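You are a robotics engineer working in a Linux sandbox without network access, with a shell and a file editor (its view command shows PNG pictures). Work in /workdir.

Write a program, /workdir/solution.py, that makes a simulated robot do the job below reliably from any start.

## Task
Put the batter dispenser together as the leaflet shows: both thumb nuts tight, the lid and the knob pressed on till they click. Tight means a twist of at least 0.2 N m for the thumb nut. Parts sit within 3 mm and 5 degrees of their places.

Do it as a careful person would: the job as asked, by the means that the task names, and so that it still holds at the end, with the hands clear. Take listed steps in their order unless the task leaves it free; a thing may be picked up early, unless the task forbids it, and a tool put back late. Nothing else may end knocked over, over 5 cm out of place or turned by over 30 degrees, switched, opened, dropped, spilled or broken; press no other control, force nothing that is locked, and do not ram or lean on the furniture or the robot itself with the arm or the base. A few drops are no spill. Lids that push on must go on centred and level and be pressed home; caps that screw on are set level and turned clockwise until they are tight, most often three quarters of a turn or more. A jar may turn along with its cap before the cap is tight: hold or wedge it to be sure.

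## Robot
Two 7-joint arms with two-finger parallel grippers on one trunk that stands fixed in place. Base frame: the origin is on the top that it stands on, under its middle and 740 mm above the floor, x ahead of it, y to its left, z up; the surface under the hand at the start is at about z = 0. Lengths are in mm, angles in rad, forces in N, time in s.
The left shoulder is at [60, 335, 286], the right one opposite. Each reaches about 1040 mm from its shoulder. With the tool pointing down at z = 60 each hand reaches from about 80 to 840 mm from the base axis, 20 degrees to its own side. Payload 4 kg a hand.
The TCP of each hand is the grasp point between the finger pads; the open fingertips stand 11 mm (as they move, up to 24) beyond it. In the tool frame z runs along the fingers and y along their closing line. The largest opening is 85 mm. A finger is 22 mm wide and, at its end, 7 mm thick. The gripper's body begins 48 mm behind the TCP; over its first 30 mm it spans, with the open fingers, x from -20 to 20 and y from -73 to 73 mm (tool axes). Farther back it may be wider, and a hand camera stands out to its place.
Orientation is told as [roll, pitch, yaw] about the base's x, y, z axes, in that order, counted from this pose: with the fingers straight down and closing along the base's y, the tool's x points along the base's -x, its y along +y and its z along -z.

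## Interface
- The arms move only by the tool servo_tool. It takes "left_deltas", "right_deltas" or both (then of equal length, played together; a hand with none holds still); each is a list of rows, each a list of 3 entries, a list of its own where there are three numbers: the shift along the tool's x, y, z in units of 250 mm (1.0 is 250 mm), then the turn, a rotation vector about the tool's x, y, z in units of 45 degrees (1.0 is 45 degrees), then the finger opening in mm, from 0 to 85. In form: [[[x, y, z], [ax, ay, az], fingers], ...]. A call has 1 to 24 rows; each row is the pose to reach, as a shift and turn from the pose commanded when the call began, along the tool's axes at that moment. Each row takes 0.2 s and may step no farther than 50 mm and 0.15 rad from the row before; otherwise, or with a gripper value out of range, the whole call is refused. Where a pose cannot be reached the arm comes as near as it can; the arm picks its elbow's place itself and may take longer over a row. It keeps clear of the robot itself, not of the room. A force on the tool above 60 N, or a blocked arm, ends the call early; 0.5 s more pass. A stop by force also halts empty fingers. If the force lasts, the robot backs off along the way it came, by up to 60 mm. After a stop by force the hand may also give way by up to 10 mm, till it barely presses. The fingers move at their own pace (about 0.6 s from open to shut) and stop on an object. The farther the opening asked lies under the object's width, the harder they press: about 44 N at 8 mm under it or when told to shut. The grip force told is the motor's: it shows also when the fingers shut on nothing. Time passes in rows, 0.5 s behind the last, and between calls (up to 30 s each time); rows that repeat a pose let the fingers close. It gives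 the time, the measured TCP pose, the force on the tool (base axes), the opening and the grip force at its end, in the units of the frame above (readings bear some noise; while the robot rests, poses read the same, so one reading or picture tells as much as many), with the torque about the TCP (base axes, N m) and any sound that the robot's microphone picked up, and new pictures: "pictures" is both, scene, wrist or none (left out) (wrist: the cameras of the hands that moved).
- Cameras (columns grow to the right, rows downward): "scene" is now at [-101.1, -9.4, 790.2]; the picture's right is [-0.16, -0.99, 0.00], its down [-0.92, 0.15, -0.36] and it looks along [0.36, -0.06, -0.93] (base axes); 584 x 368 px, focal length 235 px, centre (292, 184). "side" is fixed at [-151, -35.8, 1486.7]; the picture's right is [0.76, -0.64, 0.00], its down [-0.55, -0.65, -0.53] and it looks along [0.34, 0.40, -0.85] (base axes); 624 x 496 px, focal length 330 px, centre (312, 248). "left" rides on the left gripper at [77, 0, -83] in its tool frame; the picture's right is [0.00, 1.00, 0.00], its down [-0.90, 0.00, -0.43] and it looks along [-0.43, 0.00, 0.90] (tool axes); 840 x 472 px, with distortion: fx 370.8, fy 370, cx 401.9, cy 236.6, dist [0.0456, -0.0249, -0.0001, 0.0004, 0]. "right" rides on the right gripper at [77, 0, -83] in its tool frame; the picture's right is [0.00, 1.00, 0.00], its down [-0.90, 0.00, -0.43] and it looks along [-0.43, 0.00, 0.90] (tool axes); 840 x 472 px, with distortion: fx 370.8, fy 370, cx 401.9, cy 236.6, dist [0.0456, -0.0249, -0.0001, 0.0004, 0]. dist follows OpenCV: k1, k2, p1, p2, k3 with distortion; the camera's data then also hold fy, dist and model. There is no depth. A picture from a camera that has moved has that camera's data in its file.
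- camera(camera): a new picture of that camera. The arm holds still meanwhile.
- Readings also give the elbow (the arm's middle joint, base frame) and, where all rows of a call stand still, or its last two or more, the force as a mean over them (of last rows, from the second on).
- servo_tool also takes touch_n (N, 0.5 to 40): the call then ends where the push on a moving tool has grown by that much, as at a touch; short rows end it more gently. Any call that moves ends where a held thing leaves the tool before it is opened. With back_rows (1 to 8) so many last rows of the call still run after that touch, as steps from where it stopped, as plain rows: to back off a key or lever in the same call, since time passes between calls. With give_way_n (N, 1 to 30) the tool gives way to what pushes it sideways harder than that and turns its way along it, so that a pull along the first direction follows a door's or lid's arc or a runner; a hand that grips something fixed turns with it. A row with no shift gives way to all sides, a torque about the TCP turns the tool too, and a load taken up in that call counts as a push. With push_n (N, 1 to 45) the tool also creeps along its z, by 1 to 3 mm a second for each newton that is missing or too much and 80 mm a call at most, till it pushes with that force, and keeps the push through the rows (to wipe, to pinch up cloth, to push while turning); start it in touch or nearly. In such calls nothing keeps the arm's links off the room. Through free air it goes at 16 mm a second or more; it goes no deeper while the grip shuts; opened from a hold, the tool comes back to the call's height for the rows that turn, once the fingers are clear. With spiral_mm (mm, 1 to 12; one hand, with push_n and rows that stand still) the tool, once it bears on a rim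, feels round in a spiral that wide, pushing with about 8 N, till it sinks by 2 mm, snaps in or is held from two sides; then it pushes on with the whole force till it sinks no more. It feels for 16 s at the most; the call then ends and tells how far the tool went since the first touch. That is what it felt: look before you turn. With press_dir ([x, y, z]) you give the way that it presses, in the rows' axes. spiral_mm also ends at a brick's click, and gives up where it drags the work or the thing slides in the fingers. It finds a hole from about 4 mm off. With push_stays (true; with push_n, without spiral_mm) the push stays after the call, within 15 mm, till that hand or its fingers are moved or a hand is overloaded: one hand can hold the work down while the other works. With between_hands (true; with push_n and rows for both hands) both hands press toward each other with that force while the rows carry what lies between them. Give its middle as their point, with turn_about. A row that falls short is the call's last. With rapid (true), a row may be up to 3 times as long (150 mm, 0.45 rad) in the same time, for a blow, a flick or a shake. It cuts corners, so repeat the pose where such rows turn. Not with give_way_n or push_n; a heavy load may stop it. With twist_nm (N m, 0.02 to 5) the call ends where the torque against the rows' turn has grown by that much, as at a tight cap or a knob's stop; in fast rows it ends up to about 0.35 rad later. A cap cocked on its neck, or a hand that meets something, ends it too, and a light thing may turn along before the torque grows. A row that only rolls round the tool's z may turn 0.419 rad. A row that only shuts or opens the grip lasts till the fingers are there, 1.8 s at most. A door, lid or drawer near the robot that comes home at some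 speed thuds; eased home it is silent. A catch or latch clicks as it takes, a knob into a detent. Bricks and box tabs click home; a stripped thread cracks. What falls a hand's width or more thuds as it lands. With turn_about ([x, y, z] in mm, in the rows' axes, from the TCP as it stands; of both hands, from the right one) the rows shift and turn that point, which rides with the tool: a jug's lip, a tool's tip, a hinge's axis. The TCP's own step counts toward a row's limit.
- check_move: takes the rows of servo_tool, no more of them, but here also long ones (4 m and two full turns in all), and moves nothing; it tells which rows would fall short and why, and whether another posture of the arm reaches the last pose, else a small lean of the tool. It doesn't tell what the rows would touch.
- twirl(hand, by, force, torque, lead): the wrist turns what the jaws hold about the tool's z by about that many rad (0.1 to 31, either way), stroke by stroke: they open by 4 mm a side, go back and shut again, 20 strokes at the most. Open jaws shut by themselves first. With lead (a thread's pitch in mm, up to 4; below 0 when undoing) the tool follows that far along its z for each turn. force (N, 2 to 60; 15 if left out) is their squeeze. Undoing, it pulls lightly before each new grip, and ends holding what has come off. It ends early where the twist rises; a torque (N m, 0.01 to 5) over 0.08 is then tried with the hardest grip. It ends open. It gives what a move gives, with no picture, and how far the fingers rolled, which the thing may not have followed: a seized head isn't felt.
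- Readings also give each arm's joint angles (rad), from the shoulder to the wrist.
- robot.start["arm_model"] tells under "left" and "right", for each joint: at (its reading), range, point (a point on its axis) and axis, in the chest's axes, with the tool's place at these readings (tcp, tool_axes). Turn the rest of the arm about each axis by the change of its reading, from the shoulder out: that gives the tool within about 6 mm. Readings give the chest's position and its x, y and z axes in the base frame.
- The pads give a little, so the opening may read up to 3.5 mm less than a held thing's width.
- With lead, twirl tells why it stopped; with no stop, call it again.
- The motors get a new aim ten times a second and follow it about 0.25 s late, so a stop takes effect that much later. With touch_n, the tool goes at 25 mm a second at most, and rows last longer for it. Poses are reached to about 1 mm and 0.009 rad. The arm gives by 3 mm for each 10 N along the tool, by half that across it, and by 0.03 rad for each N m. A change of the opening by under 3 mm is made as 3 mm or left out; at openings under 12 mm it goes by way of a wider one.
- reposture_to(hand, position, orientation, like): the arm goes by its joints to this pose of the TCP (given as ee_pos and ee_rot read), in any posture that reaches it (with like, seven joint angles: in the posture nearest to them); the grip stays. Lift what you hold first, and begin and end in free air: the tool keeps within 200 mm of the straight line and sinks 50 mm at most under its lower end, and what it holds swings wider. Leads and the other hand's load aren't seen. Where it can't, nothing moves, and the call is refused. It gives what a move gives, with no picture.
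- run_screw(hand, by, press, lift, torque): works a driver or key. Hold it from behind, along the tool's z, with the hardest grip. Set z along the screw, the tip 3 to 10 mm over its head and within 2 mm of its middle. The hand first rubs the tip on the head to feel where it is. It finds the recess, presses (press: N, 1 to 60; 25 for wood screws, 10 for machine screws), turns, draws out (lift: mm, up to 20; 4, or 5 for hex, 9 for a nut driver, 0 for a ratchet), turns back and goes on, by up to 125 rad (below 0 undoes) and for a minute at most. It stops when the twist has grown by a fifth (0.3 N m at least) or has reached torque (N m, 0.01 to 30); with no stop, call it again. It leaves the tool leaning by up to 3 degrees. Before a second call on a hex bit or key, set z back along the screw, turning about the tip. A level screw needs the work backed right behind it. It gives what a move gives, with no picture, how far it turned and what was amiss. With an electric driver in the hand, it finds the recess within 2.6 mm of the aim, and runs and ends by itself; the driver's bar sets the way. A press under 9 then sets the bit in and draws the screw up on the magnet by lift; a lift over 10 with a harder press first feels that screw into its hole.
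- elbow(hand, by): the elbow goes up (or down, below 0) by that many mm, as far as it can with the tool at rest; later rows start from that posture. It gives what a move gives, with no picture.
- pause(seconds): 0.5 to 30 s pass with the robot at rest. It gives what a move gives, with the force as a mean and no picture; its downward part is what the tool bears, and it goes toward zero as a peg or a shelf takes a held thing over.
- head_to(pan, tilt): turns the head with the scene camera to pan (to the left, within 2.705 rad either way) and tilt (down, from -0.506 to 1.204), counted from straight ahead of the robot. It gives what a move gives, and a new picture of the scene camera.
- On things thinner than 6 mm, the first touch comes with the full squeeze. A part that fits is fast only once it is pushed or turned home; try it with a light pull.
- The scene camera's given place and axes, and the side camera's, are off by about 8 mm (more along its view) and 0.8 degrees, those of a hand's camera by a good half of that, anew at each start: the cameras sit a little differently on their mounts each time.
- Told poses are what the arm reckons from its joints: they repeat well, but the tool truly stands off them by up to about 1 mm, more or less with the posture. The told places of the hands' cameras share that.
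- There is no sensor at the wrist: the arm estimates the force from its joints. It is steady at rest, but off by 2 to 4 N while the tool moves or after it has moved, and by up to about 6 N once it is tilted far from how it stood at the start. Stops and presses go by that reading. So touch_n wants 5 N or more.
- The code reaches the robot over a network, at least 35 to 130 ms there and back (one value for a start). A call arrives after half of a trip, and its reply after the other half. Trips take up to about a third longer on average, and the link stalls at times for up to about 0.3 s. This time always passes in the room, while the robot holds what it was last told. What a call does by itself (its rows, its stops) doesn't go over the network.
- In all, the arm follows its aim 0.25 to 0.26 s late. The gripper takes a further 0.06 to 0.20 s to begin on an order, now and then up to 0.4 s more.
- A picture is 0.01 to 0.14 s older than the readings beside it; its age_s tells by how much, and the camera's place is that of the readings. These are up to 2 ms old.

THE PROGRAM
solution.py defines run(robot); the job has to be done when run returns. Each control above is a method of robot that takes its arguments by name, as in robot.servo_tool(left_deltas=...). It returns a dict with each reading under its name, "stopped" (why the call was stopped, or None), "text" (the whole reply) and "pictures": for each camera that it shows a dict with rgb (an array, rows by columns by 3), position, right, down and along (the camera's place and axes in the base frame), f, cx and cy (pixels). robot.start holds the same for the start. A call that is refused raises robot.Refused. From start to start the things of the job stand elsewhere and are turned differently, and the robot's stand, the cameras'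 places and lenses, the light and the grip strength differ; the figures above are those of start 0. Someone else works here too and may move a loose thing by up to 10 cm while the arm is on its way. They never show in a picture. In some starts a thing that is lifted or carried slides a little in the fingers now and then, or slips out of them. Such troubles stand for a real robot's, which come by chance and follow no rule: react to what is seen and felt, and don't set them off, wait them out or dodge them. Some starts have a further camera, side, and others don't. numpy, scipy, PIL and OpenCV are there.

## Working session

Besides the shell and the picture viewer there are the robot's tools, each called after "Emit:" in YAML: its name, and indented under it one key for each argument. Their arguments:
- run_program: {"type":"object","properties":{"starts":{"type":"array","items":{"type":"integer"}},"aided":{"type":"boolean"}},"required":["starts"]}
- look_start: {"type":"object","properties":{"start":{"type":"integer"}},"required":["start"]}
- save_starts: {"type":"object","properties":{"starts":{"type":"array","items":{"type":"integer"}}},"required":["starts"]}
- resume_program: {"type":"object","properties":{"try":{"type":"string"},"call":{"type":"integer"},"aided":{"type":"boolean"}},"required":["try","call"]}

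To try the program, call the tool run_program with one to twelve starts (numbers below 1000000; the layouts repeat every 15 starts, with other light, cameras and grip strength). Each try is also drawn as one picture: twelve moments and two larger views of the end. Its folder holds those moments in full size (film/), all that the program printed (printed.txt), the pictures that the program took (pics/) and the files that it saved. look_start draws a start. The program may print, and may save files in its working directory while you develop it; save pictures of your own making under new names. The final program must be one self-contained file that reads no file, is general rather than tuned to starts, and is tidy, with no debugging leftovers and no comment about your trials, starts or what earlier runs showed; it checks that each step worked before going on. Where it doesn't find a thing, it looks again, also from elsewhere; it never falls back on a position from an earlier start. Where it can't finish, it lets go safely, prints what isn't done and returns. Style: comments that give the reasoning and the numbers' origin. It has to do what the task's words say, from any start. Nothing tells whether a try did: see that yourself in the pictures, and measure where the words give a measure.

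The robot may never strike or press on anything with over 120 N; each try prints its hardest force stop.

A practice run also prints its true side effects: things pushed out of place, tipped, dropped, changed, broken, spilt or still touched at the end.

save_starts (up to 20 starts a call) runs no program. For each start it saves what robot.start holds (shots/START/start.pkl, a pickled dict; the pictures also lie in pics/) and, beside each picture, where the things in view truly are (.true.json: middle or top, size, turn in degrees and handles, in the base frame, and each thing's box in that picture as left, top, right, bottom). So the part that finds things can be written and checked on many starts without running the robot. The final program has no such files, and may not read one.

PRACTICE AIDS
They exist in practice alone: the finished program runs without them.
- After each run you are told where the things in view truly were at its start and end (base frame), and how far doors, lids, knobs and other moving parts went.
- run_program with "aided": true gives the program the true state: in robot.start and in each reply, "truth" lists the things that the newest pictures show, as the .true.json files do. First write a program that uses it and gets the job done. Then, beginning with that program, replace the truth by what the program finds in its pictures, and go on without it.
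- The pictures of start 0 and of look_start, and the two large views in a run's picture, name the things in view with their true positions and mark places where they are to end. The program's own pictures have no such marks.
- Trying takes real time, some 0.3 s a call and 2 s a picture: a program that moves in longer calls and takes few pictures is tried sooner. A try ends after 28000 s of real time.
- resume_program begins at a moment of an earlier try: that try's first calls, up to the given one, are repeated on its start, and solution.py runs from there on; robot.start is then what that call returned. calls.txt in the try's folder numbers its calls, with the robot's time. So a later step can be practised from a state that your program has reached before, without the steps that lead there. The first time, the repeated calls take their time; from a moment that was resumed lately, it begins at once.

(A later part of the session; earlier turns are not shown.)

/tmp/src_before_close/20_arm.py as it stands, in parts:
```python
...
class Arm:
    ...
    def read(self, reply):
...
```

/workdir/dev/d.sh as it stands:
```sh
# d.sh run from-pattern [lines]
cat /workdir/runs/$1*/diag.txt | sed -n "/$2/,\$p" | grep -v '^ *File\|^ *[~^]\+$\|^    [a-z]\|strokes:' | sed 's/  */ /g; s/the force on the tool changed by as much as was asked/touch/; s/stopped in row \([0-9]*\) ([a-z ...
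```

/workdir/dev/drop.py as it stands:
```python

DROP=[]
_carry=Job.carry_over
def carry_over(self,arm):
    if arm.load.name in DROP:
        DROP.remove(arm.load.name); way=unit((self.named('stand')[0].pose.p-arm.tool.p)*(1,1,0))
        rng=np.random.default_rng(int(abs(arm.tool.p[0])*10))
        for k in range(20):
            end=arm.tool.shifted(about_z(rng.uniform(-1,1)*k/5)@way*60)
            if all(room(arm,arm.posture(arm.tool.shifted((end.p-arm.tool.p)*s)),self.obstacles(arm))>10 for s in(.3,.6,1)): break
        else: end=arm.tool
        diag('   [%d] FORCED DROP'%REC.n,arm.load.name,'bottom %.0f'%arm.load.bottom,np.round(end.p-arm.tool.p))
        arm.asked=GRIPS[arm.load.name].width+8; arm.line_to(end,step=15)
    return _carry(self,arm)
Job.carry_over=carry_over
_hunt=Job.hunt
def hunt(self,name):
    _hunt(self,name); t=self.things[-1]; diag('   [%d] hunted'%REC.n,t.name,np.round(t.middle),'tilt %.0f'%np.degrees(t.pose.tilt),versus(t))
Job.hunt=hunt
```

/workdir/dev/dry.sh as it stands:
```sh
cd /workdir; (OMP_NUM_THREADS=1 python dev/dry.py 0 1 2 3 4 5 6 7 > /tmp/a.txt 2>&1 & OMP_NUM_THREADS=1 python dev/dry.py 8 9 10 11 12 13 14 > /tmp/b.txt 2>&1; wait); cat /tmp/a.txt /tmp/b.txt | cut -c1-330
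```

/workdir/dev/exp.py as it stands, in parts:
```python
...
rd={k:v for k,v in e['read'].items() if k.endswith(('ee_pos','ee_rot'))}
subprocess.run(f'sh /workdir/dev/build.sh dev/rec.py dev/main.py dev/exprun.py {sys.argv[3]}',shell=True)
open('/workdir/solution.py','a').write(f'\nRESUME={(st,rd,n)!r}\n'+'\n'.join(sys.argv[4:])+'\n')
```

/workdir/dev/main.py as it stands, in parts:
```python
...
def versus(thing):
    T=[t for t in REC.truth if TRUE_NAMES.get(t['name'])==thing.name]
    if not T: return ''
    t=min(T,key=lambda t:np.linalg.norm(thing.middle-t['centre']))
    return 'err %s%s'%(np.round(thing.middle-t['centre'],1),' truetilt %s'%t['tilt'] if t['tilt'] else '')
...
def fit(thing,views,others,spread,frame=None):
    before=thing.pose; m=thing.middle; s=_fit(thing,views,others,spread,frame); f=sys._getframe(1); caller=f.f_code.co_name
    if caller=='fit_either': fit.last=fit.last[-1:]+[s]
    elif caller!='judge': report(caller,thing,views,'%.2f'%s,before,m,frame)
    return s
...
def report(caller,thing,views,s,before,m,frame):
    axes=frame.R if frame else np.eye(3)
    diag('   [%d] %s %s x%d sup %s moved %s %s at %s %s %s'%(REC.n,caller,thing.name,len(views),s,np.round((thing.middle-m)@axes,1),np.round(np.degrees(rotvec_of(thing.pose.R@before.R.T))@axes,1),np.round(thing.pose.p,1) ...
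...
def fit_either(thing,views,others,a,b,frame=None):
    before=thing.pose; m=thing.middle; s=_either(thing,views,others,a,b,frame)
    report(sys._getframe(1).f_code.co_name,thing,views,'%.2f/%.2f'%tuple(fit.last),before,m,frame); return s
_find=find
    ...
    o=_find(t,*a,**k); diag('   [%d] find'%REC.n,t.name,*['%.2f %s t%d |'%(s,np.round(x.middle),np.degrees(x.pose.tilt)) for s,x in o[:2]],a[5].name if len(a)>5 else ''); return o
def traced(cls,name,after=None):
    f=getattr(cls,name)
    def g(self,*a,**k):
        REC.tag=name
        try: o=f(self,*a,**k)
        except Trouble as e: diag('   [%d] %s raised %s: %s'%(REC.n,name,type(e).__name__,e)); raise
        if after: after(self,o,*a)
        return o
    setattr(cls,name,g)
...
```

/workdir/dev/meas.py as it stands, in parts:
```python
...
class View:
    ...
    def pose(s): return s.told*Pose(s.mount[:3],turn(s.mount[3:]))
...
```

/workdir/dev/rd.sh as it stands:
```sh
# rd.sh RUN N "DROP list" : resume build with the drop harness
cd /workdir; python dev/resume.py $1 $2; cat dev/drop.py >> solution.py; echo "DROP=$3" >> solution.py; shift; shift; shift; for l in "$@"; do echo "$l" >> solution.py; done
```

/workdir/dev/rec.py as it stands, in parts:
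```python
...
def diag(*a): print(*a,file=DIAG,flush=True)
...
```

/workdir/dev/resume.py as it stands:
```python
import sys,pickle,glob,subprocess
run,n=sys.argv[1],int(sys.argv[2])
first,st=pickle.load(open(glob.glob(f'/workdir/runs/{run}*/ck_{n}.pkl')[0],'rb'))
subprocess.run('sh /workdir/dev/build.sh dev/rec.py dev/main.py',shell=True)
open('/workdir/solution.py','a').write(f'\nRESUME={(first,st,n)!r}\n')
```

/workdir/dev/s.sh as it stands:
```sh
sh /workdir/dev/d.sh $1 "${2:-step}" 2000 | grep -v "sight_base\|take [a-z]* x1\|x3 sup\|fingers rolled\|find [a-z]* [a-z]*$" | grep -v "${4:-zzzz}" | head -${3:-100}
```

```bash
cd /workdir; time sh dev/dry.sh; cat runs/039_start104/diag.txt | grep "== step" | tail -8; ls runs/039_start104/*.pkl runs/032_start104/*.pkl
```

```text
0 tra:l ^68/231 gri:l ^62/184 bri:l _47/257 nut:l ^35/165 nut:l ^35/127 noz:r ^31/124 rin:r32 ^31/141 hop:r ^32/152 str:l ^122/141 rod:l ^74/118 spr:l ^31/158 lid:l20 ^61/141 kno:l ^32/172 87 26217 22s
1 tra:l _38/178 gri:l ^42/203 bri:l ^77/263 nut:l _112/106 nut:l11 nut:l ^35/161 noz:l11 ^31/179 rin:l32 ^61/161 hop:r ^31/164 str:l ^32/235 rod:l ^74/128 spr:l _32/181 lid:l20 ^31/258 kno:l ^31/168 89 26311 24s
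2 tra:l _38/235 gri:l _32/192 bri:l ^47/218 nut:l _35/172 nut:l ^35/164 noz:l ^31/128 rin:l32 ^62/169 hop:l _32/215 str:l32 str:l ^122/146 rod:l ^74/113 spr:l ^31/138 lid:l20 ^32/191 kno:l11 ^31/204 83 23695 27s
3 tra:l ^68/182 gri:l ^32/182 bri:l ^77/237 nut:l _35/155 nut:l5 nut:l ^35/115 noz:l11 ^32/177 rin:l32 ^91/127 hop:l ^31/155 str:l ^61/175 rod:l ^75/107 spr:l ^32/136 lid:r20 ^31/198 kno:l ^31/138 103 28064 24s
4 tra:l _38/204 gri:l ^31/199 bri:l _47/307 nut:l _35/132 nut:l ^35/120 noz:l ^32/124 rin:l32 ^91/126 hop:l _32/228 str:l ^62/212 rod:l ^75/103 spr:l ^31/173 lid:l ^32/191 kno:l _32/192 78 22631 19s
5 tra:l _38/195 gri:l ^32/199 bri:l _47/302 nut:l ^35/120 nut:l ^35/165 noz:l ^31/120 rin:l32 ^92/130 hop:r ^31/162 str:l ^61/164 rod:l ^74/124 spr:l ^32/164 lid:l ^62/164 kno:l ^32/187 87 26050 20s
6 tra:l _38/216 gri:l ^31/198 bri:l _42/268 nut:l _35/124 nut:l ^95/145 noz:l20 ^61/130 rin:l32 ^62/153 hop:r _32/212 str:l ^62/146 rod:l ^75/118 spr:l _32/161 lid:l ^31/181 kno:l ^32/176 95 27921 24s
7 tra:l _38/151 gri:l ^31/167 bri:l ^47/258 nut:l _35/169 nut:l ^35/116 noz:l ^32/165 rin:l32 ^91/127 hop:l ^32/141 str:l ^32/185 rod:l ^75/115 spr:l ^31/133 lid:r ^32/179 kno:l20 ^31/167 89 25364 20s
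8 tra:l _38/212 gri:l ^32/233 bri:l _47/321 nut:l ^35/159 nut:l _35/170 noz:l32 ^91/134 rin:l32 _32/145 hop:r ^32/142 str:l ^62/159 rod:l ^74/103 spr:l _32/193 lid:l ^32/196 kno:l ^32/165 84 24464 23s
9 tra:l _38/212 gri:l5 ^31/212 bri:l _47/263 nut:l _35/161 nut:l ^65/122 noz:l ^31/159 rin:l32 ^91/131 hop:l ^61/144 str:l ^61/176 rod:l ^75/109 spr:l _31/189 lid:l11 ^31/250 kno:l ^31/195 72 21583 21s
10 tra:l _38/166 gri:l ^32/168 bri:l _47/290 nut:r ^34/145 nut:r ^34/130 noz:r ^62/130 rin:r32 ^62/179 hop:r ^32/184 str:r ^32/187 rod:r ^75/110 spr:r ^31/162 lid:r ^31/190 kno:r5 _31/150 89 24363 19s
11 tra:l _38/204 gri:l ^61/246 bri:l _47/288 nut:l _35/170 nut:l ^35/163 noz:l _32/130 rin:l32 ^61/179 hop:l _32/247 str:l ^31/172 rod:l ^74/143 spr:l11 ^32/168 lid:r _32/204 kno:l ^32/147 89 24979 21s
12 tra:r11 ^65/202 gri:l _32/182 bri:l ^47/272 nut:l _112/125 nut:l ^34/117 noz:l ^31/141 rin:l32 ^31/158 hop:l _32/228 str:l ^31/190 rod:l ^75/106 spr:l ^31/143 lid:r ^31/187 kno:l ^32/129 89 27356 20s
13 tra:l _38/170 gri:l ^61/204 bri:l _47/227 nut:l ^35/127 nut:l ^34/150 noz:l _32/167 rin:l32 ^91/127 hop:r ^32/157 str:l ^61/157 rod:l ^74/125 spr:l _32/162 lid:l20 ^91/185 kno:l20 ^31/170 84 24976 20s
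14 tra:l _38/187 gri:l ^32/207 bri:l _47/274 nut:l ^35/113 nut:l _112/138 noz:l ^61/134 rin:l32 ^31/168 hop:l ^31/184 str:l ^61/190 rod:l ^75/144 spr:l20 ^61/218 lid:l _32/181 kno:l5 ^32/163 86 22624 21s
== step 4 nut call 289 t 755 real 397
== step 4 nut call 303 t 794 real 423
== step 4 nut call 305 t 805 real 434
== step 4 nut call 306 t 814 real 445
== step 4 nut call 307 t 824 real 456
== step 4 nut call 308 t 834 real 467
== step 4 nut call 309 t 844 real 479
== step 4 nut call 310 t 854 real 490
runs/032_start104/ck_137.pkl
runs/032_start104/ck_168.pkl
runs/032_start104/ck_200.pkl
runs/032_start104/ck_258.pkl
runs/032_start104/ck_292.pkl
runs/032_start104/ck_328.pkl
runs/032_start104/ck_359.pkl
runs/032_start104/ck_390.pkl
runs/032_start104/ck_41.pkl
runs/032_start104/ck_419.pkl
runs/032_start104/ck_460.pkl
runs/032_start104/ck_490.pkl
runs/032_start104/ck_87.pkl
runs/032_start104/log.pkl
runs/039_start104/ck_130.pkl
runs/039_start104/ck_146.pkl
runs/039_start104/ck_192.pkl
runs/039_start104/ck_208.pkl
runs/039_start104/ck_241.pkl
runs/039_start104/ck_255.pkl
runs/039_start104/ck_289.pkl
runs/039_start104/ck_303.pkl
runs/039_start104/ck_305.pkl
runs/039_start104/ck_306.pkl
runs/039_start104/ck_307.pkl
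runs/039_start104/ck_308.pkl
runs/039_start104/ck_309.pkl
runs/039_start104/ck_310.pkl
runs/039_start104/ck_40.pkl
runs/039_start104/ck_75.pkl
runs/039_start104/log.pkl
real	3m0.217s
user	5m20.436s
sys	0m4.564s
```

```bash
cd /workdir; sh dev/rd.sh 039_start104 289 "['nozzle','ring','hopper','strainer','rod','spring','lid','knob']"
```

```text
(no output)
```

Emit:
resume_program:
  try: "039_start104"
  call: 289
  aided: true

```text
start 104: the program ran to its end; ended at 2089 s after 499 calls; force stops 0; side effects: none; picture: runs/043_start104/film.png
truly, at the start (base frame, mm): dispenser stand middle [389.0, 177.0, 48.0], turned 45.0 degrees; drip tray middle [576.0, 188.0, 9.0], turned 64.0 degrees; drip grid middle [676.0, 365.0, 14.0], turned 47.0 degrees; bridge plate middle [551.0, 398.0, 18.0], turned 38.0 degrees; nozzle middle [69.0, -101.0, 30.0], turned -20.0 degrees; seal ring middle [732.0, 235.0, 4.0], turned -111.0 degrees; hopper middle [165.0, 101.0, 50.0], turned -63.0 degrees; strainer middle [152.0, -173.0, 14.0], turned 157.0 degrees; valve rod middle [299.0, -16.0, 72.0], turned 51.0 degrees; thumb nut middle [297.0, 73.0, 9.0], turned 32.0 degrees; thumb nut middle [576.0, 65.0, 9.0], turned -55.0 degrees; hopper lid middle [446.0, 5.0, 17.0], turned -27.0 degrees; lift knob middle [795.0, 361.0, 14.0], turned 159.0 degrees; leaflet middle [389.0, 502.0, 133.0], turned 42.0 degrees; drying block middle [271.0, -51.0, 15.0], turned 51.0 degrees; wooden rest middle [551.0, 398.0, 7.0], turned 38.0 degrees
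truly, at the end (base frame, mm): dispenser stand middle [389.0, 177.0, 48.0], turned 45.0 degrees; drip tray middle [389.0, 177.0, 25.0], turned 45.0 degrees; drip grid middle [389.0, 178.0, 34.0], turned 45.0 degrees; bridge plate middle [389.0, 177.0, 82.0], turned 45.0 degrees; nozzle middle [389.0, 177.0, 90.0], turned 44.0 degrees; seal ring middle [389.0, 177.0, 100.0], turned -68.0 degrees; hopper middle [389.0, 177.0, 154.0], turned -76.0 degrees; strainer middle [389.0, 176.0, 168.0], turned -178.0 degrees; valve rod middle [342.0, 35.0, 7.0], turned 12.0 degrees; thumb nut middle [447.0, 235.0, 95.0], turned 129.0 degrees; thumb nut middle [331.0, 119.0, 95.0], turned 95.0 degrees; hopper lid middle [446.0, 5.0, 17.0], turned -27.0 degrees; lift knob middle [795.0, 361.0, 14.0], turned 159.0 degrees; drying block middle [271.0, -51.0, 15.0], turned 51.0 degrees; wooden rest middle [552.0, 397.0, 7.0], turned 37.0 degrees; leaflet middle [389.0, 502.0, 133.0], turned 42.0 degrees
nut: the left arm finds no way: it found no way there; nothing moved; trying again
nut: the left arm finds no way: it found no way there; nothing moved; trying again
nozzle: it left the fingers; trying again
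ring: it left the fingers; trying again
hopper: it left the fingers; trying again
strainer: it left the fingers; trying again
rod: it left the fingers; trying again
rod: no grip reaches the rod; trying again
rod: no grip reaches the rod; trying again
rod: no grip reaches the rod; trying again
rod: no grip reaches the rod; trying again
rod: no grip reaches the rod; trying again
rod: no grip reaches the rod; trying again
FAILED after 9 Trouble('no grip reaches the rod')
real 932 cpu 347 MB 255
```

```bash
cd /workdir; sh dev/s.sh 043 "step" 130 "check_load\|confirm\|find \|NOTE heard" | cut -c1-190
```

```text
== step 4 nut call 289 t 755 real 0
 [303] identify nut x2 sup 0.37 moved [0.4 0.7 -0.1] [0 0 -2.9] at [450.5 172.8 27.8] tilt 90.0 err [9.9 -68.6 -67.2]
 [303] identify nut x2 sup 0.37/0.37 moved [-0.3 -0.3 -0.1] [0 0 0.1] at [450.2 172.4 27.7] tilt 90.0 err [9.6 -68.9 -67.3]
 [303] identify nut x2 sup 0.48 moved [-0.1 0 -0.1] [1.6 1.6 -0.2] at [450.1 172.4 27.9] tilt 92.2 err [9.5 -68.9 -67.5]
 [303] identify nut x2 sup 0.44 moved [4.1 -4.6 0.1] [0 0 -3] at [466.2 154.7 27.9] tilt 90.0 err [12.8 -74 -67.1]
 [303] identify nut x2 sup 0.44/0.50 moved [-0.1 -0.1 0.1] [0 0 0.1] at [466.1 154.6 28 ] tilt 90.0 err [12.7 -74.1 -67 ]
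 [303] identify nut x2 sup 0.46 moved [-0.1 0 0.6] [0.6 0.6 0 ] at [466 154.6 28.5] tilt 89.1 err [12.6 -74.1 -66.4]
 [303] identify nut x2 sup 0.31 moved [-5.6 4.6 0.4] [0 0 -0.7] at [441.2 177.1 28.2] tilt 90.0 err [-11.7 -51.1 -66.8]
 [303] identify nut x2 sup 0.31/0.50 moved [-5.5 5.6 1.2] [11.8 9.6 3.8] at [435.9 183.3 27.1] tilt 74.8 err [-17.2 -45.5 -65.6]
 [303] identify nut x2 sup 0.52 moved [0 0 0] [0.1 0.1 0 ] at [435.9 183.3 27.1] tilt 74.7 err [-17.3 -45.6 -65.5]
 [303] identify nut x2 sup 0.19 moved [0.7 0.9 0 ] [0 0 -1.9] at [443.4 184.1 27.9] tilt 90.0 err [2.2 -57.8 -67.1]
 [303] identify nut x2 sup 0.19/0.19 moved [0 0 0] [0 0 0.1] at [443.4 184 27.9] tilt 90.0 err [2.2 -57.8 -67.1]
 [303] identify nut x2 sup 0.19 moved [-0.1 0.1 -0.1] [0.5 0.4 0.1] at [443.3 184.1 27.9] tilt 90.6 err [2.1 -57.7 -67.2]
 [303] identify nut x2 sup 0.22 moved [-1.7 1 -0.2] [0 0 -0.7] at [448.2 170.1 22 ] tilt 53.6 err [-3.6 -59.5 -67.7]
 [303] identify nut x2 sup 0.22/0.30 moved [0 0 -0.2] [0 0 -0.6] at [448.2 170 21.8] tilt 53.6 err [-3.5 -59.5 -67.9]
 [303] identify nut x2 sup 0.22 moved [-0.1 0 -0.2] [0.1 0.2 -0.2] at [448.1 170.1 21.5] tilt 53.5 err [-3.6 -59.5 -68.1]
 [303] identify nut x2 sup 0.16 moved [-2.8 -0.5 0 ] [0 0 -8.6] at [439.9 180.1 27.9] tilt 90.0 err [-0.1 -60.5 -67.1]
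 [303] identify nut x2 sup 0.16/0.18 moved [-0.8 -1 0 ] [0 0 1] at [439 178.9 27.9] tilt 90.0 err [-0.9 -61.6 -67.1]
 [303] identify nut x2 sup 0.16 moved [-0.1 -0.2 0.3] [-0.3 -0.3 0 ] at [438.8 178.7 28.1] tilt 89.6 err [-1 -61.8 -66.8]
 [303] identify nut x2 sup 0.16 moved [2.9 3 -0.2] [0 0 -1] at [448.1 188.4 22 ] tilt 53.6 err [-2.7 -52.8 -67.7]
 [303] identify nut x2 sup 0.17/0.23 moved [0 0 -0.2] [0 0 -0.1] at [448 188.5 21.8] tilt 53.6 err [-2.7 -52.7 -67.9]
 [303] identify nut x2 sup 0.17 moved [-0.1 0.2 -0.5] [0.2 -0.1 0 ] at [447.9 188.7 21.4] tilt 53.9 err [-2.8 -52.6 -68.3]
 [303] identify nut x2 sup 0.33 moved [-6.3 7.4 0.1] [0 0 3.7] at [441.6 183 22.3] tilt 53.6 err [-11.9 -48.8 -67.3]
 [303] identify nut x2 sup 0.34/0.34 moved [0.2 -0.1 -0.1] [0 0 -0.8] at [441.7 182.8 22.3] tilt 53.6 err [-11.7 -48.9 -67.4]
 [303] identify nut x2 sup 0.33 moved [-0.2 0.1 0 ] [0.2 0.3 0 ] at [441.6 182.9 22.2] tilt 53.3 err [-11.9 -48.8 -67.4]
 [303] identify nut x2 sup 0.26 moved [-5.1 6.3 -0.3] [0 0 -2] at [432.9 191.5 22 ] tilt 53.6 err [-10.7 -49.9 -67.7]
 [303] identify nut x2 sup 0.31/0.35 moved [-2.8 2.9 -0.1] [0 0 3.1] at [429.8 194.3 21.9] tilt 53.6 err [-13.5 -47 -67.8]
 [303] identify nut x2 sup 0.29 moved [-0.1 -0.1 -0.1] [-0.4 0 0.3] at [429.7 194.1 21.7] tilt 53.3 err [-13.6 -47.1 -67.9]
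 [303] identify nut x2 sup 0.32 moved [-8.6 5.9 -0.3] [0 0 -6.3] at [435.7 178.1 22 ] tilt 53.6 err [-14.2 -50.3 -67.7]
 [303] identify nut x2 sup 0.34/0.36 moved [-0.6 -0.3 -0.2] [0 0 -1.9] at [434.9 177.7 21.8] tilt 53.6 err [-14.8 -50.6 -67.9]
 [303] identify nut x2 sup 0.36 moved [-0.2 0.3 0 ] [-0.1 0.4 -0.5] at [434.6 177.9 21.7] tilt 53.5 err [-15 -50.3 -67.9]
 [303] identify nut x2 sup 0.17 moved [2.3 2.3 -0.2] [0 0 -6.3] at [448 188.6 22 ] tilt 53.6 err [-2.6 -52.6 -67.6]
 [303] identify nut x2 sup 0.17/0.23 moved [0 0.1 -0.2] [0 0 -0.3] at [448.1 188.7 21.9] tilt 53.6 err [-2.6 -52.6 -67.8]
 [303] identify nut x2 sup 0.17 moved [-0.4 -0.1 -0.7] [0.1 -0.1 -0.1] at [447.7 188.6 21.2] tilt 53.8 err [-3 -52.6 -68.5]
 [303] identify nut x2 sup 0.25 moved [-5.2 8.1 0 ] [0 0 2.2] at [431.4 188.5 27.9] tilt 90.0 err [-10.8 -54.1 -67.1]
 [303] identify nut x2 sup 0.31/0.39 moved [-3 2.2 0.1] [0 0 2.6] at [428.1 190.5 27.9] tilt 90.0 err [-13.8 -51.9 -67.1]
 [303] identify nut x2 sup 0.32 moved [0.2 0.5 0.5] [0.7 0.5 0.6] at [428.2 190.9 28.6] tilt 90.9 err [-13.6 -51.4 -66.5]
 [303] identify nut x2 sup 0.29 moved [-8.4 7.6 0 ] [0 0 -6.3] at [440.1 178.2 22.3] tilt 53.6 err [-11.7 -51.4 -67.4]
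 [303] identify nut x2 sup 0.30/0.36 moved [-0.5 0.4 -0.2] [0 0 -0.7] at [439.6 178.5 22.1] tilt 53.6 err [-12.2 -51 -67.6]
 [303] identify nut x2 sup 0.31 moved [-0.1 0.1 -0.5] [0.5 0.4 0 ] at [439.4 178.7 21.5] tilt 53.0 err [-12.3 -50.9 -68.1]
 [303] identify nut x2 sup 0.33 moved [-7.2 8.1 0.4] [0 0 -5.9] at [438.6 178.7 28.3] tilt 90.0 err [-12.1 -48.1 -66.7]
 [303] identify nut x2 sup 0.34/0.32 moved [0.4 0.4 0.2] [0 0 0.5] at [439 179.1 28.5] tilt 90.0 err [-11.7 -47.7 -66.5]
 [303] identify nut x2 sup 0.34 moved [-0.1 -0.1 0.5] [0.1 0.1 0.5] at [439 179.1 29 ] tilt 89.8 err [-11.8 -47.8 -66 ]
 [303] identify nut x2 sup 0.20 moved [1.7 2.1 0.1] [0 0 1.3] at [437.6 177.6 22.3] tilt 53.6 err [-3.2 -53.7 -67.4]
 [303] identify nut x2 sup 0.20/0.22 moved [0 0 0.1] [0 0 0.1] at [437.6 177.5 22.4] tilt 53.6 err [-3.2 -53.7 -67.3]
 [303] identify nut x2 sup 0.20 moved [0 0 0.1] [0 0 0] at [437.7 177.5 22.5] tilt 53.6 err [-3.1 -53.7 -67.1]
 [303] identify nut x2 sup 0.19 moved [0 0.3 -0.3] [0 0 6.6] at [446.3 185.5 22 ] tilt 53.6 err [-4.9 -55.4 -67.7]
 [303] identify nut x2 sup 0.19/0.23 moved [-0.1 -0.2 0.1] [0 0 0.4] at [446.1 185.3 22 ] tilt 53.6 err [-5 -55.6 -67.6]
 [303] identify nut x2 sup 0.20 moved [0 0 -0] [0.1 -0.1 0 ] at [446.2 185.4 22 ] tilt 53.7 err [-5 -55.6 -67.7]
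 [303] identify nut x2 sup 0.45 moved [2.9 -4.7 0.1] [0 0 -14.6] at [465.8 154.2 28 ] tilt 90.0 err [12.3 -74.5 -67 ]
 [303] identify nut x2 sup 0.45/0.49 moved [-0.3 -0.3 0.1] [0 0 0.1] at [465.5 153.9 28 ] tilt 90.0 err [12 -74.8 -67 ]
 [303] identify nut x2 sup 0.45 moved [-0.4 -0.3 0.5] [0.5 0.5 0 ] at [465.1 153.6 28.4] tilt 89.3 err [11.7 -75.1 -66.5]
 [303] identify nut x2 sup 0.16 moved [-2.1 -0.7 -0.1] [0 0 3.1] at [432.8 181.4 22.2] tilt 53.6 err [-7.8 -56.9 -67.5]
 [303] identify nut x2 sup 0.16/0.25 moved [-5.2 1.6 6.4] [3 -6.6 -1.7] at [428.3 183.5 28.1] tilt 49.4 err [-13 -55.3 -61.1]
 [303] identify nut x2 sup 0.25 moved [-0.1 0.1 -0.4] [0 0.5 0.3] at [428.2 183.6 27.7] tilt 49.8 err [-13 -55.1 -61.4]
 [303] identify nut x2 sup 0.20 moved [1.1 2.5 -0.2] [0 0 -7.7] at [450.1 175.9 22 ] tilt 53.6 err [-3.8 -56.7 -67.6]
 [303] identify nut x2 sup 0.20/0.30 moved [-8.6 7.3 4.2] [3.3 -2.8 -1.5] at [441.7 183.3 26.4] tilt 55.2 err [-12.3 -49.4 -63.5]
 [303] identify nut x2 sup 0.33 moved [0.5 0 -0.9] [-1 -0.2 -1.2] at [442.2 183 25.6] tilt 55.7 err [-11.8 -49.4 -64.4]
 [303] identify nut x2 sup 0.18 moved [-0.2 0.8 0 ] [0 0 -3.2] at [440 186.8 22.2] tilt 53.6 err [-5.9 -55.4 -67.5]
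 [303] identify nut x2 sup 0.20/0.22 moved [0 -0.2 0.1] [0 0 -3.5] at [440.5 186.6 22.3] tilt 53.6 err [-5.8 -55.6 -67.4]
 [303] identify nut x2 sup 0.20 moved [0 0 -0.1] [0.2 -0.3 -0.4] at [440.6 186.7 22.2] tilt 53.9 err [-5.8 -55.6 -67.5]
 [305] identify nut x2 sup 0.25 moved [-6.3 1.2 -0.4] [0 0 6.1] at [430.5 190.1 27.5] tilt 90.0 err [-9.8 -50.9 -67.5]
 [305] identify nut x2 sup 0.60/0.46 moved [-2.2 2.4 -0.3] [0 0 -3.2] at [428.7 192.8 27.2] tilt 90.0 err [-12 -48.5 -67.8]
 [305] identify nut x2 sup 0.58 moved [0.1 0.2 -0.5] [0.1 0.1 0 ] at [428.8 193 26.6] tilt 90.2 err [-11.9 -48.4 -68.4]
 [305] identify nut x2 sup 0.25 moved [-1 -0.7 0.5] [0 0 -4] at [435.5 187.1 28.4] tilt 90.0 err [-5.3 -54.4 -66.6]
 [305] identify nut x2 sup 0.26/0.45 moved [-5.2 5.9 -0.2] [9.2 7.3 0.7] at [430.3 192.7 30 ] tilt 101.7 err [-10.4 -48.5 -66.8]
 [305] identify nut x2 sup 0.45 moved [0 0.2 -0.4] [0 -0.1 0.1] at [430.3 192.9 29.6] tilt 101.6 err [-10.5 -48.4 -67.2]
 [305] identify nut x2 sup 0.36 moved [-7.9 8 -0.4] [0 0 -1.7] at [440.7 184.7 27.4] tilt 90.0 err [-12.2 -43.4 -67.6]
 [305] identify nut x2 sup 0.42/0.36 moved [-1.2 -1.3 -0.3] [0 0 3.3] at [439.9 183.8 27.2] tilt 90.0 err [-13.3 -44.7 -67.8]
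 [305] identify nut x2 sup 0.43 moved [0.1 0.1 -0.8] [-0.1 -0.1 0.1] at [439.9 183.9 26.4] tilt 90.1 err [-13.3 -44.6 -68.6]
 [305] identify nut x2 sup 0.27 moved [-4 -1.2 -0.2] [0 0 -4.1] at [435.6 190.8 27.7] tilt 90.0 err [-7.5 -52.3 -67.3]
 [305] identify nut x2 sup 0.26/0.25 moved [-0.2 0.4 -0.3] [0 0 0.4] at [435.3 191.2 27.4] tilt 90.0 err [-7.7 -51.9 -67.6]
 [305] identify nut x2 sup 0.27 moved [-0.1 0 -0.4] [0.4 0.2 0.2] at [435.2 191.1 27.1] tilt 90.5 err [-7.8 -52 -68 ]
 [305] identify nut x2 sup 0.40 moved [-3.3 6 0 ] [0 0 -3.1] at [446.6 182.4 27.9] tilt 90.0 err [-6.8 -46.2 -67.1]
 [305] identify nut x2 sup 0.41/0.38 moved [-3.9 4.2 -0.2] [0 0 -2.1] at [442.5 186.4 27.7] tilt 90.0 err [-10.7 -42 -67.3]
 [305] identify nut x2 sup 0.40 moved [-0.2 -0.1 -1.2] [-0.1 -0.1 -0.1] at [442.3 186.3 26.5] tilt 90.1 err [-10.8 -42.1 -68.5]
 [305] identify nut x2 sup 0.25 moved [0.6 3.6 0.1] [0 0 14.9] at [451.1 178.1 27.9] tilt 90.0 err [-2.2 -50.5 -67.1]
 [305] identify nut x2 sup 0.24/0.43 moved [-8.6 8.3 -3 ] [-0.2 -0.1 -0.6] at [442.4 186.4 24.9] tilt 90.2 err [-10.9 -42.2 -70.1]
 [305] identify nut x2 sup 0.44 moved [0 0 -0.5] [-0.3 -0.3 0 ] at [442.5 186.4 24.5] tilt 90.7 err [-10.8 -42.2 -70.6]
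 [305] identify nut x2 sup 0.20 moved [-0.4 0.7 -0.2] [0 0 -0.4] at [440.8 189.3 22 ] tilt 53.6 err [-2.7 -52 -67.7]
 [305] identify nut x2 sup 0.20/0.21 moved [-0.1 0.1 -0.2] [0 0 0] at [440.6 189.4 21.8] tilt 53.6 err [-2.8 -51.9 -67.9]
 [305] identify nut x2 sup 0.20 moved [-0.1 0.2 -0.3] [0.2 0.1 0 ] at [440.6 189.6 21.5] tilt 53.9 err [-2.8 -51.8 -68.2]
 [305] identify nut x2 sup 0.57 moved [-6.9 5.6 -0.4] [0 0 -15] at [431.7 195.9 27.5] tilt 90.0 err [-8.9 -45.5 -67.5]
 [305] identify nut x2 sup 0.53/0.75 moved [-7.8 7.1 -4.6] [2.2 2.5 -0.4] at [424 203.1 23.4] tilt 93.3 err [-16.7 -38.3 -72.1]
 [305] identify nut x2 sup 0.73 moved [0.2 0.1 -0.1] [-0.1 -0.1 0 ] at [424.2 203.2 23.3] tilt 93.2 err [-16.5 -38.2 -72.2]
 [305] identify nut x2 sup 0.17 moved [-1.5 -0.8 -0.1] [0 0 -2.1] at [436.7 186.1 22.1] tilt 53.6 err [-5.1 -53.9 -67.6]
 [305] identify nut x2 sup 0.18/0.19 moved [-0.4 0 0 ] [0 0 -1.4] at [436.5 186.3 22.1] tilt 53.6 err [-5.4 -53.9 -67.6]
 [305] identify nut x2 sup 0.18 moved [0.2 0.3 -0.4] [0.6 0.5 -0.1] at [436.6 186.6 21.8] tilt 54.4 err [-5.3 -53.6 -67.9]
 [305] identify nut x2 sup 0.19 moved [-2.3 -0.9 0 ] [0 0 1.1] at [436.9 186.3 22.2] tilt 53.6 err [-5.1 -54 -67.4]
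 [305] identify nut x2 sup 0.17/0.21 moved [-0.1 0.1 0 ] [0 0 0.3] at [436.8 186.3 22.3] tilt 53.6 err [-5.2 -53.9 -67.4]
 [305] identify nut x2 sup 0.18 moved [-0.1 0.3 -0.2] [0.6 0.5 0 ] at [436.6 186.7 22.1] tilt 54.4 err [-5.4 -53.7 -67.6]
 [305] identify nut x2 sup 0.17 moved [-3.8 -2.1 0 ] [0 0 -5.1] at [435.8 184.4 22.2] tilt 53.6 err [-5.3 -54.8 -67.5]
 [305] identify nut x2 sup 0.17/0.18 moved [-0.2 0 0 ] [0 0 -0.7] at [435.6 184.5 22.2] tilt 53.6 err [-5.5 -54.8 -67.5]
 [305] identify nut x2 sup 0.16 moved [-0.2 0.5 -0.5] [0.6 0.4 -0.4] at [435.4 185.1 21.8] tilt 54.3 err [-5.7 -54.3 -68 ]
 [305] identify nut x2 sup 0.17 moved [2.4 3.3 -0.1] [0 0 2] at [449.2 188.7 22.2] tilt 53.6 err [-1.9 -52.3 -67.5]
 [305] identify nut x2 sup 0.16/0.17 moved [1.3 1.2 -0.1] [0 0 -1.2] at [450.6 189.8 22.1] tilt 53.6 err [-0.6 -51.1 -67.6]
 [305] identify nut x2 sup 0.17 moved [0.1 0.3 -0.3] [-0.2 0.1 -0.1] at [450.7 190.1 21.8] tilt 53.4 err [-0.5 -50.8 -67.9]
 [305] identify nut x2 sup 0.16 moved [-0.4 0.5 0 ] [0 0 7.4] at [449.2 188.5 22.2] tilt 53.6 err [-2 -52.4 -67.5]
 [305] identify nut x2 sup 0.17/0.16 moved [0 0 0.1] [0 0 0.6] at [449.1 188.5 22.3] tilt 53.6 err [-2 -52.5 -67.4]
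 [305] identify nut x2 sup 0.18 moved [0 0 0.1] [0.1 -0.1 0 ] at [449.1 188.5 22.4] tilt 53.8 err [-1.9 -52.5 -67.3]
 [305] identify nut x2 sup 0.17 moved [2 1.9 0.1] [0 0 -11.8] at [454 192.9 22.3] tilt 53.6 err [2.7 -48 -67.4]
 [305] identify nut x2 sup 0.16/0.18 moved [0.1 -0.1 0 ] [0 0 -1.2] at [454.2 192.7 22.3] tilt 53.6 err [2.9 -48.1 -67.4]
 [305] identify nut x2 sup 0.16 moved [0 0 -0.1] [-0.5 0.1 -0.3] at [454.3 192.7 22.2] tilt 53.1 err [2.9 -48 -67.4]
 [305] identify nut x2 sup 0.15 moved [-0.3 1.3 0 ] [0 0 5.3] at [437.2 183.7 22.2] tilt 53.6 err [-2.6 -52.1 -67.5]
 [305] identify nut x2 sup 0.14/0.19 moved [-0.2 0.2 -0.1] [0 0 -1.1] at [437.1 184 22.1] tilt 53.6 err [-2.8 -51.9 -67.6]
 [305] identify nut x2 sup 0.14 moved [-0.2 0.2 -0.2] [0.1 0.5 -0.1] at [436.8 184.2 21.9] tilt 54.2 err [-2.9 -51.8 -67.8]
 [305] identify nut x2 sup 0.15 moved [0.2 1.6 0.2] [0 0 0] at [446.7 184 15.9] err [-0.3 -51 -70.1]
 [305] identify nut x2 sup 0.14/0.23 moved [-7.4 3.8 -4.4] [-3.8 2 -0.2] at [439 187.2 11.5] tilt 4.3 err [-7.7 -47.2 -74.6]
 [305] identify nut x2 sup 0.19 moved [-0.3 0.2 0.2] [0 0 0] at [438.8 187.4 11.7] tilt 4.3 err [-7.9 -47 -74.3]
 [305] identify nut x2 sup 0.24 moved [-3.5 7 0.1] [0 0 -6.9] at [444.9 182.9 22.3] tilt 53.6 err [-6.2 -46.2 -67.4]
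 [305] identify nut x2 sup 0.28/0.43 moved [-6 0.8 -3.6] [11.8 3.3 2.1] at [438.8 185.1 17.4] tilt 42.3 err [-12.2 -45.4 -70.9]
 [305] identify nut x2 sup 0.44 moved [-0.1 -0.1 -0.4] [-0.1 0 0 ] at [438.7 185 17 ] tilt 42.4 err [-12.3 -45.5 -71.3]
 [305] identify nut x2 sup 0.38 moved [-8.3 7.8 0.1] [0 0 -0.1] at [442.9 184.2 27.9] tilt 90.0 err [-11.9 -46.3 -67.1]
 [305] identify nut x2 sup 0.35/0.42 moved [-1.6 0.2 0 ] [0 0 -2.5] at [441.1 184.1 28 ] tilt 90.0 err [-13.5 -46.1 -67 ]
 [305] identify nut x2 sup 0.36 moved [0.1 0.1 -0.2] [-0.1 -0.2 -0.1] at [441.2 184.1 27.8] tilt 90.2 err [-13.3 -46 -67.2]
 [305] identify nut x2 sup 0.15 moved [0 0 0.3] [0 0 0.3] at [454.9 177.1 22.5] tilt 53.6 err [2.5 -53.1 -67.1]
 [305] identify nut x2 sup 0.16/0.21 moved [0 -0.1 0.3] [0 0 -0.5] at [454.9 176.9 22.8] tilt 53.6 err [2.5 -53.2 -66.9]
 [305] identify nut x2 sup 0.18 moved [0 0.3 0.7] [0.8 0.8 0.1] at [454.8 177.3 23.3] tilt 52.5 err [2.5 -53 -66.2]
 [305] identify nut x2 sup 0.18 moved [-2.3 -1.7 0.1] [0 0 1.9] at [437.8 178.1 22.3] tilt 53.6 err [-3 -53.1 -67.3]
 [305] identify nut x2 sup 0.19/0.19 moved [-0.2 0.1 0.2] [0 0 -0.8] at [437.6 178.2 22.5] tilt 53.6 err [-3.2 -53 -67.2]
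 [305] identify nut x2 sup 0.19 moved [0 0 0.2] [-0.1 0.2 0 ] at [437.6 178.2 22.7] tilt 53.9 err [-3.2 -53 -67 ]
 [310] identify nut x2 sup 0.22 moved [-1.4 -3.9 0.1] [0 0 -5.9] at [329.2 137.9 27.9] tilt 90.0 err [-124.5 -91.1 -67.1]
 [310] identify nut x2 sup 0.22/0.14 moved [0 0 0.1] [0 0 0] at [329.2 137.9 28 ] tilt 90.0 err [-124.5 -91.1 -67 ]
 [310] identify nut x2 sup 0.22 moved [0.1 -0.1 0.2] [-0.5 -0.6 0.3] at [329.3 137.9 28.3] tilt 90.8 err [-124.4 -91.2 -66.8]
 [310] identify nut x2 sup 0.27 moved [6 -4.4 0 ] [0 0 9.1] at [321.2 153.5 27.8] tilt 90.0 err [-117.8 -85.6 -67.2]
 [310] identify nut x2 sup 0.18/0.06 moved [3.7 -1.6 -0.1] [0 0 -1.9] at [325.1 152.2 27.7] tilt 90.0 err [-114.1 -87.1 -67.3]
 [310] identify nut x2 sup 0.18 moved [-1.1 -0.3 -0.5] [-0.2 -0.4 -0.1] at [324 151.9 27.2] tilt 89.6 err [-115.1 -87.4 -67.8]
 [310] identify nut x2 sup 0.11 moved [2.3 -3.1 0 ] [0 0 -3.9] at [329.5 136.3 27.9] tilt 90.0 err [-122.3 -91 -67.1]
 [310] identify nut x2 sup 0.10/0.35 moved [7 -9.3 1.7] [-3.5 -0.1 3.5] at [336.9 127.3 30 ] tilt 92.9 err [-115.3 -100.4 -65.4]
 [310] identify nut x2 sup 0.01 moved [0.1 -0.2 0 ] [0 0 0] at [337.1 127.1 30 ] tilt 92.9 err [-115.2 -100.6 -65.5]
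```

```bash
cd /workdir; python - <<'E'
p='dev/rec.py'; s=open(p).read()
s=s.replace("elif caller!='judge':","elif caller not in('judge','identify','<lambda>'):")
s=s.replace("    report(sys._getframe(1).f_code.co_name,thing","    if sys._getframe(1).f_code.co_name!='identify': report(sys._getframe(1).f_code.co_name,thing")
s=s.replace("def traced(","""_identify=identify
def identify(t,*a,**k):
    o=_identify(t,*a,**k)
    if o: diag('   [%d] ident'%REC.n,t.name,'%.2f %s t%d'%(o[0][0],np.round(o[0][1].middle),np.degrees(o[0][1].pose.tilt)),versus(o[0][1]),a[5].name if len(a)>5 else '')
    return o
def traced(""",1)
open(p,'w').write(s)
E
sh dev/s.sh 043 "step" 130 "check_load\|confirm\|find \|NOTE heard\|identify\|lambda" | cut -c1-170; grep -c . runs/043_start104/diag.txt; grep "\] find nut" runs/043_start104/diag.txt | head -12
```

```text
== step 4 nut call 289 t 755 real 0
 [332] hunted nut [556 36 10] tilt 180 err [-0.8 -1.1 0.9] truetilt 180
 [343] took nut left lean 149 gap 26.0
 [363] hunted nut [602 242 13] tilt 90 err [-0.6 -1 1.2] truetilt 90
 [374] took nut left lean 59 gap 23.9
 [378] recover raised Trouble: the left arm finds no way: it found no way there; nothing moved
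== step 4 nut call 386 t 993 real 146
 [395] took nut left lean 46 gap 23.9
 [416] took nut left lean 0 gap 23.9
 [431] NOTE r5: touch | z 123.6 F [-1.6, 1.2, 1.8] gap 23.9
 [431] set in, over seat by [0.1 0.2 7.4]
 [434] NOTE stopped: the twist at the wrist rose to the torque asked for | z 117.0 F [0.3, -0.7, 0.5] gap 36.4
== step 5 nozzle call 438 t 1253 real 292
 [450] took nozzle left lean 0 gap 27.6
 [451] FORCED DROP nozzle bottom 32 [59 10 0]
== step 5 nozzle call 454 t 1276 real 303
 [465] hunted nozzle [72 -101 30] tilt 0 err [-1.4 0.1 0.5]
 [474] took nozzle left lean 0 gap 27.3
 [493] NOTE r9: touch | z 126.6 F [-0.1, -0.1, 2.0] gap 26.8
 [493] set in, over seat by [0 0 0.1]
== step 6 ring call 497 t 1348 real 355
 [509] took ring left lean 32 gap 6.8
 [510] FORCED DROP ring bottom 33 [-60 -7 0]
== step 6 ring call 513 t 1370 real 366
 [519] hunted ring [718 226 4] tilt 0 err [-0.9 -0.6 -0.2]
 [533] took ring left lean 32 gap 6.5
 [554] set in, over seat by [0.8 -0.6 21 ]
== step 7 hopper call 570 t 1482 real 429
 [582] took hopper left lean 0 gap 4.7
 [583] FORCED DROP hopper bottom 32 [54 25 0]
== step 7 hopper call 586 t 1505 real 440
 [600] hunted hopper [165 98 50] tilt 0 err [0.6 -0.6 0.1]
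 [609] took hopper right lean 0 gap 5.7
 [621] set in, over seat by [0.1 0.1 -0.2]
== step 8 strainer call 625 t 1594 real 508
 [642] took strainer left lean 0 gap 18.5
 [643] FORCED DROP strainer bottom 33 [-6 60 0]
== step 8 strainer call 646 t 1631 real 525
 [656] hunted strainer [148 -166 14] tilt 0 err [-1.6 -0.2 -0.1]
 [671] took strainer left lean 0 gap 18.5
 [687] set in, over seat by [-0.2 0.2 -0.4]
== step 9 rod call 691 t 1710 real 572
 [699] took rod left lean 0 gap 6.8
 [700] FORCED DROP rod bottom 45 [25 54 0]
== step 9 rod call 703 t 1728 real 583
 [713] hunted rod [341 35 7] tilt 86 err [-0.6 -0.3 0.2] truetilt 87
== step 9 rod call 715 t 1770 real 619
7551
```

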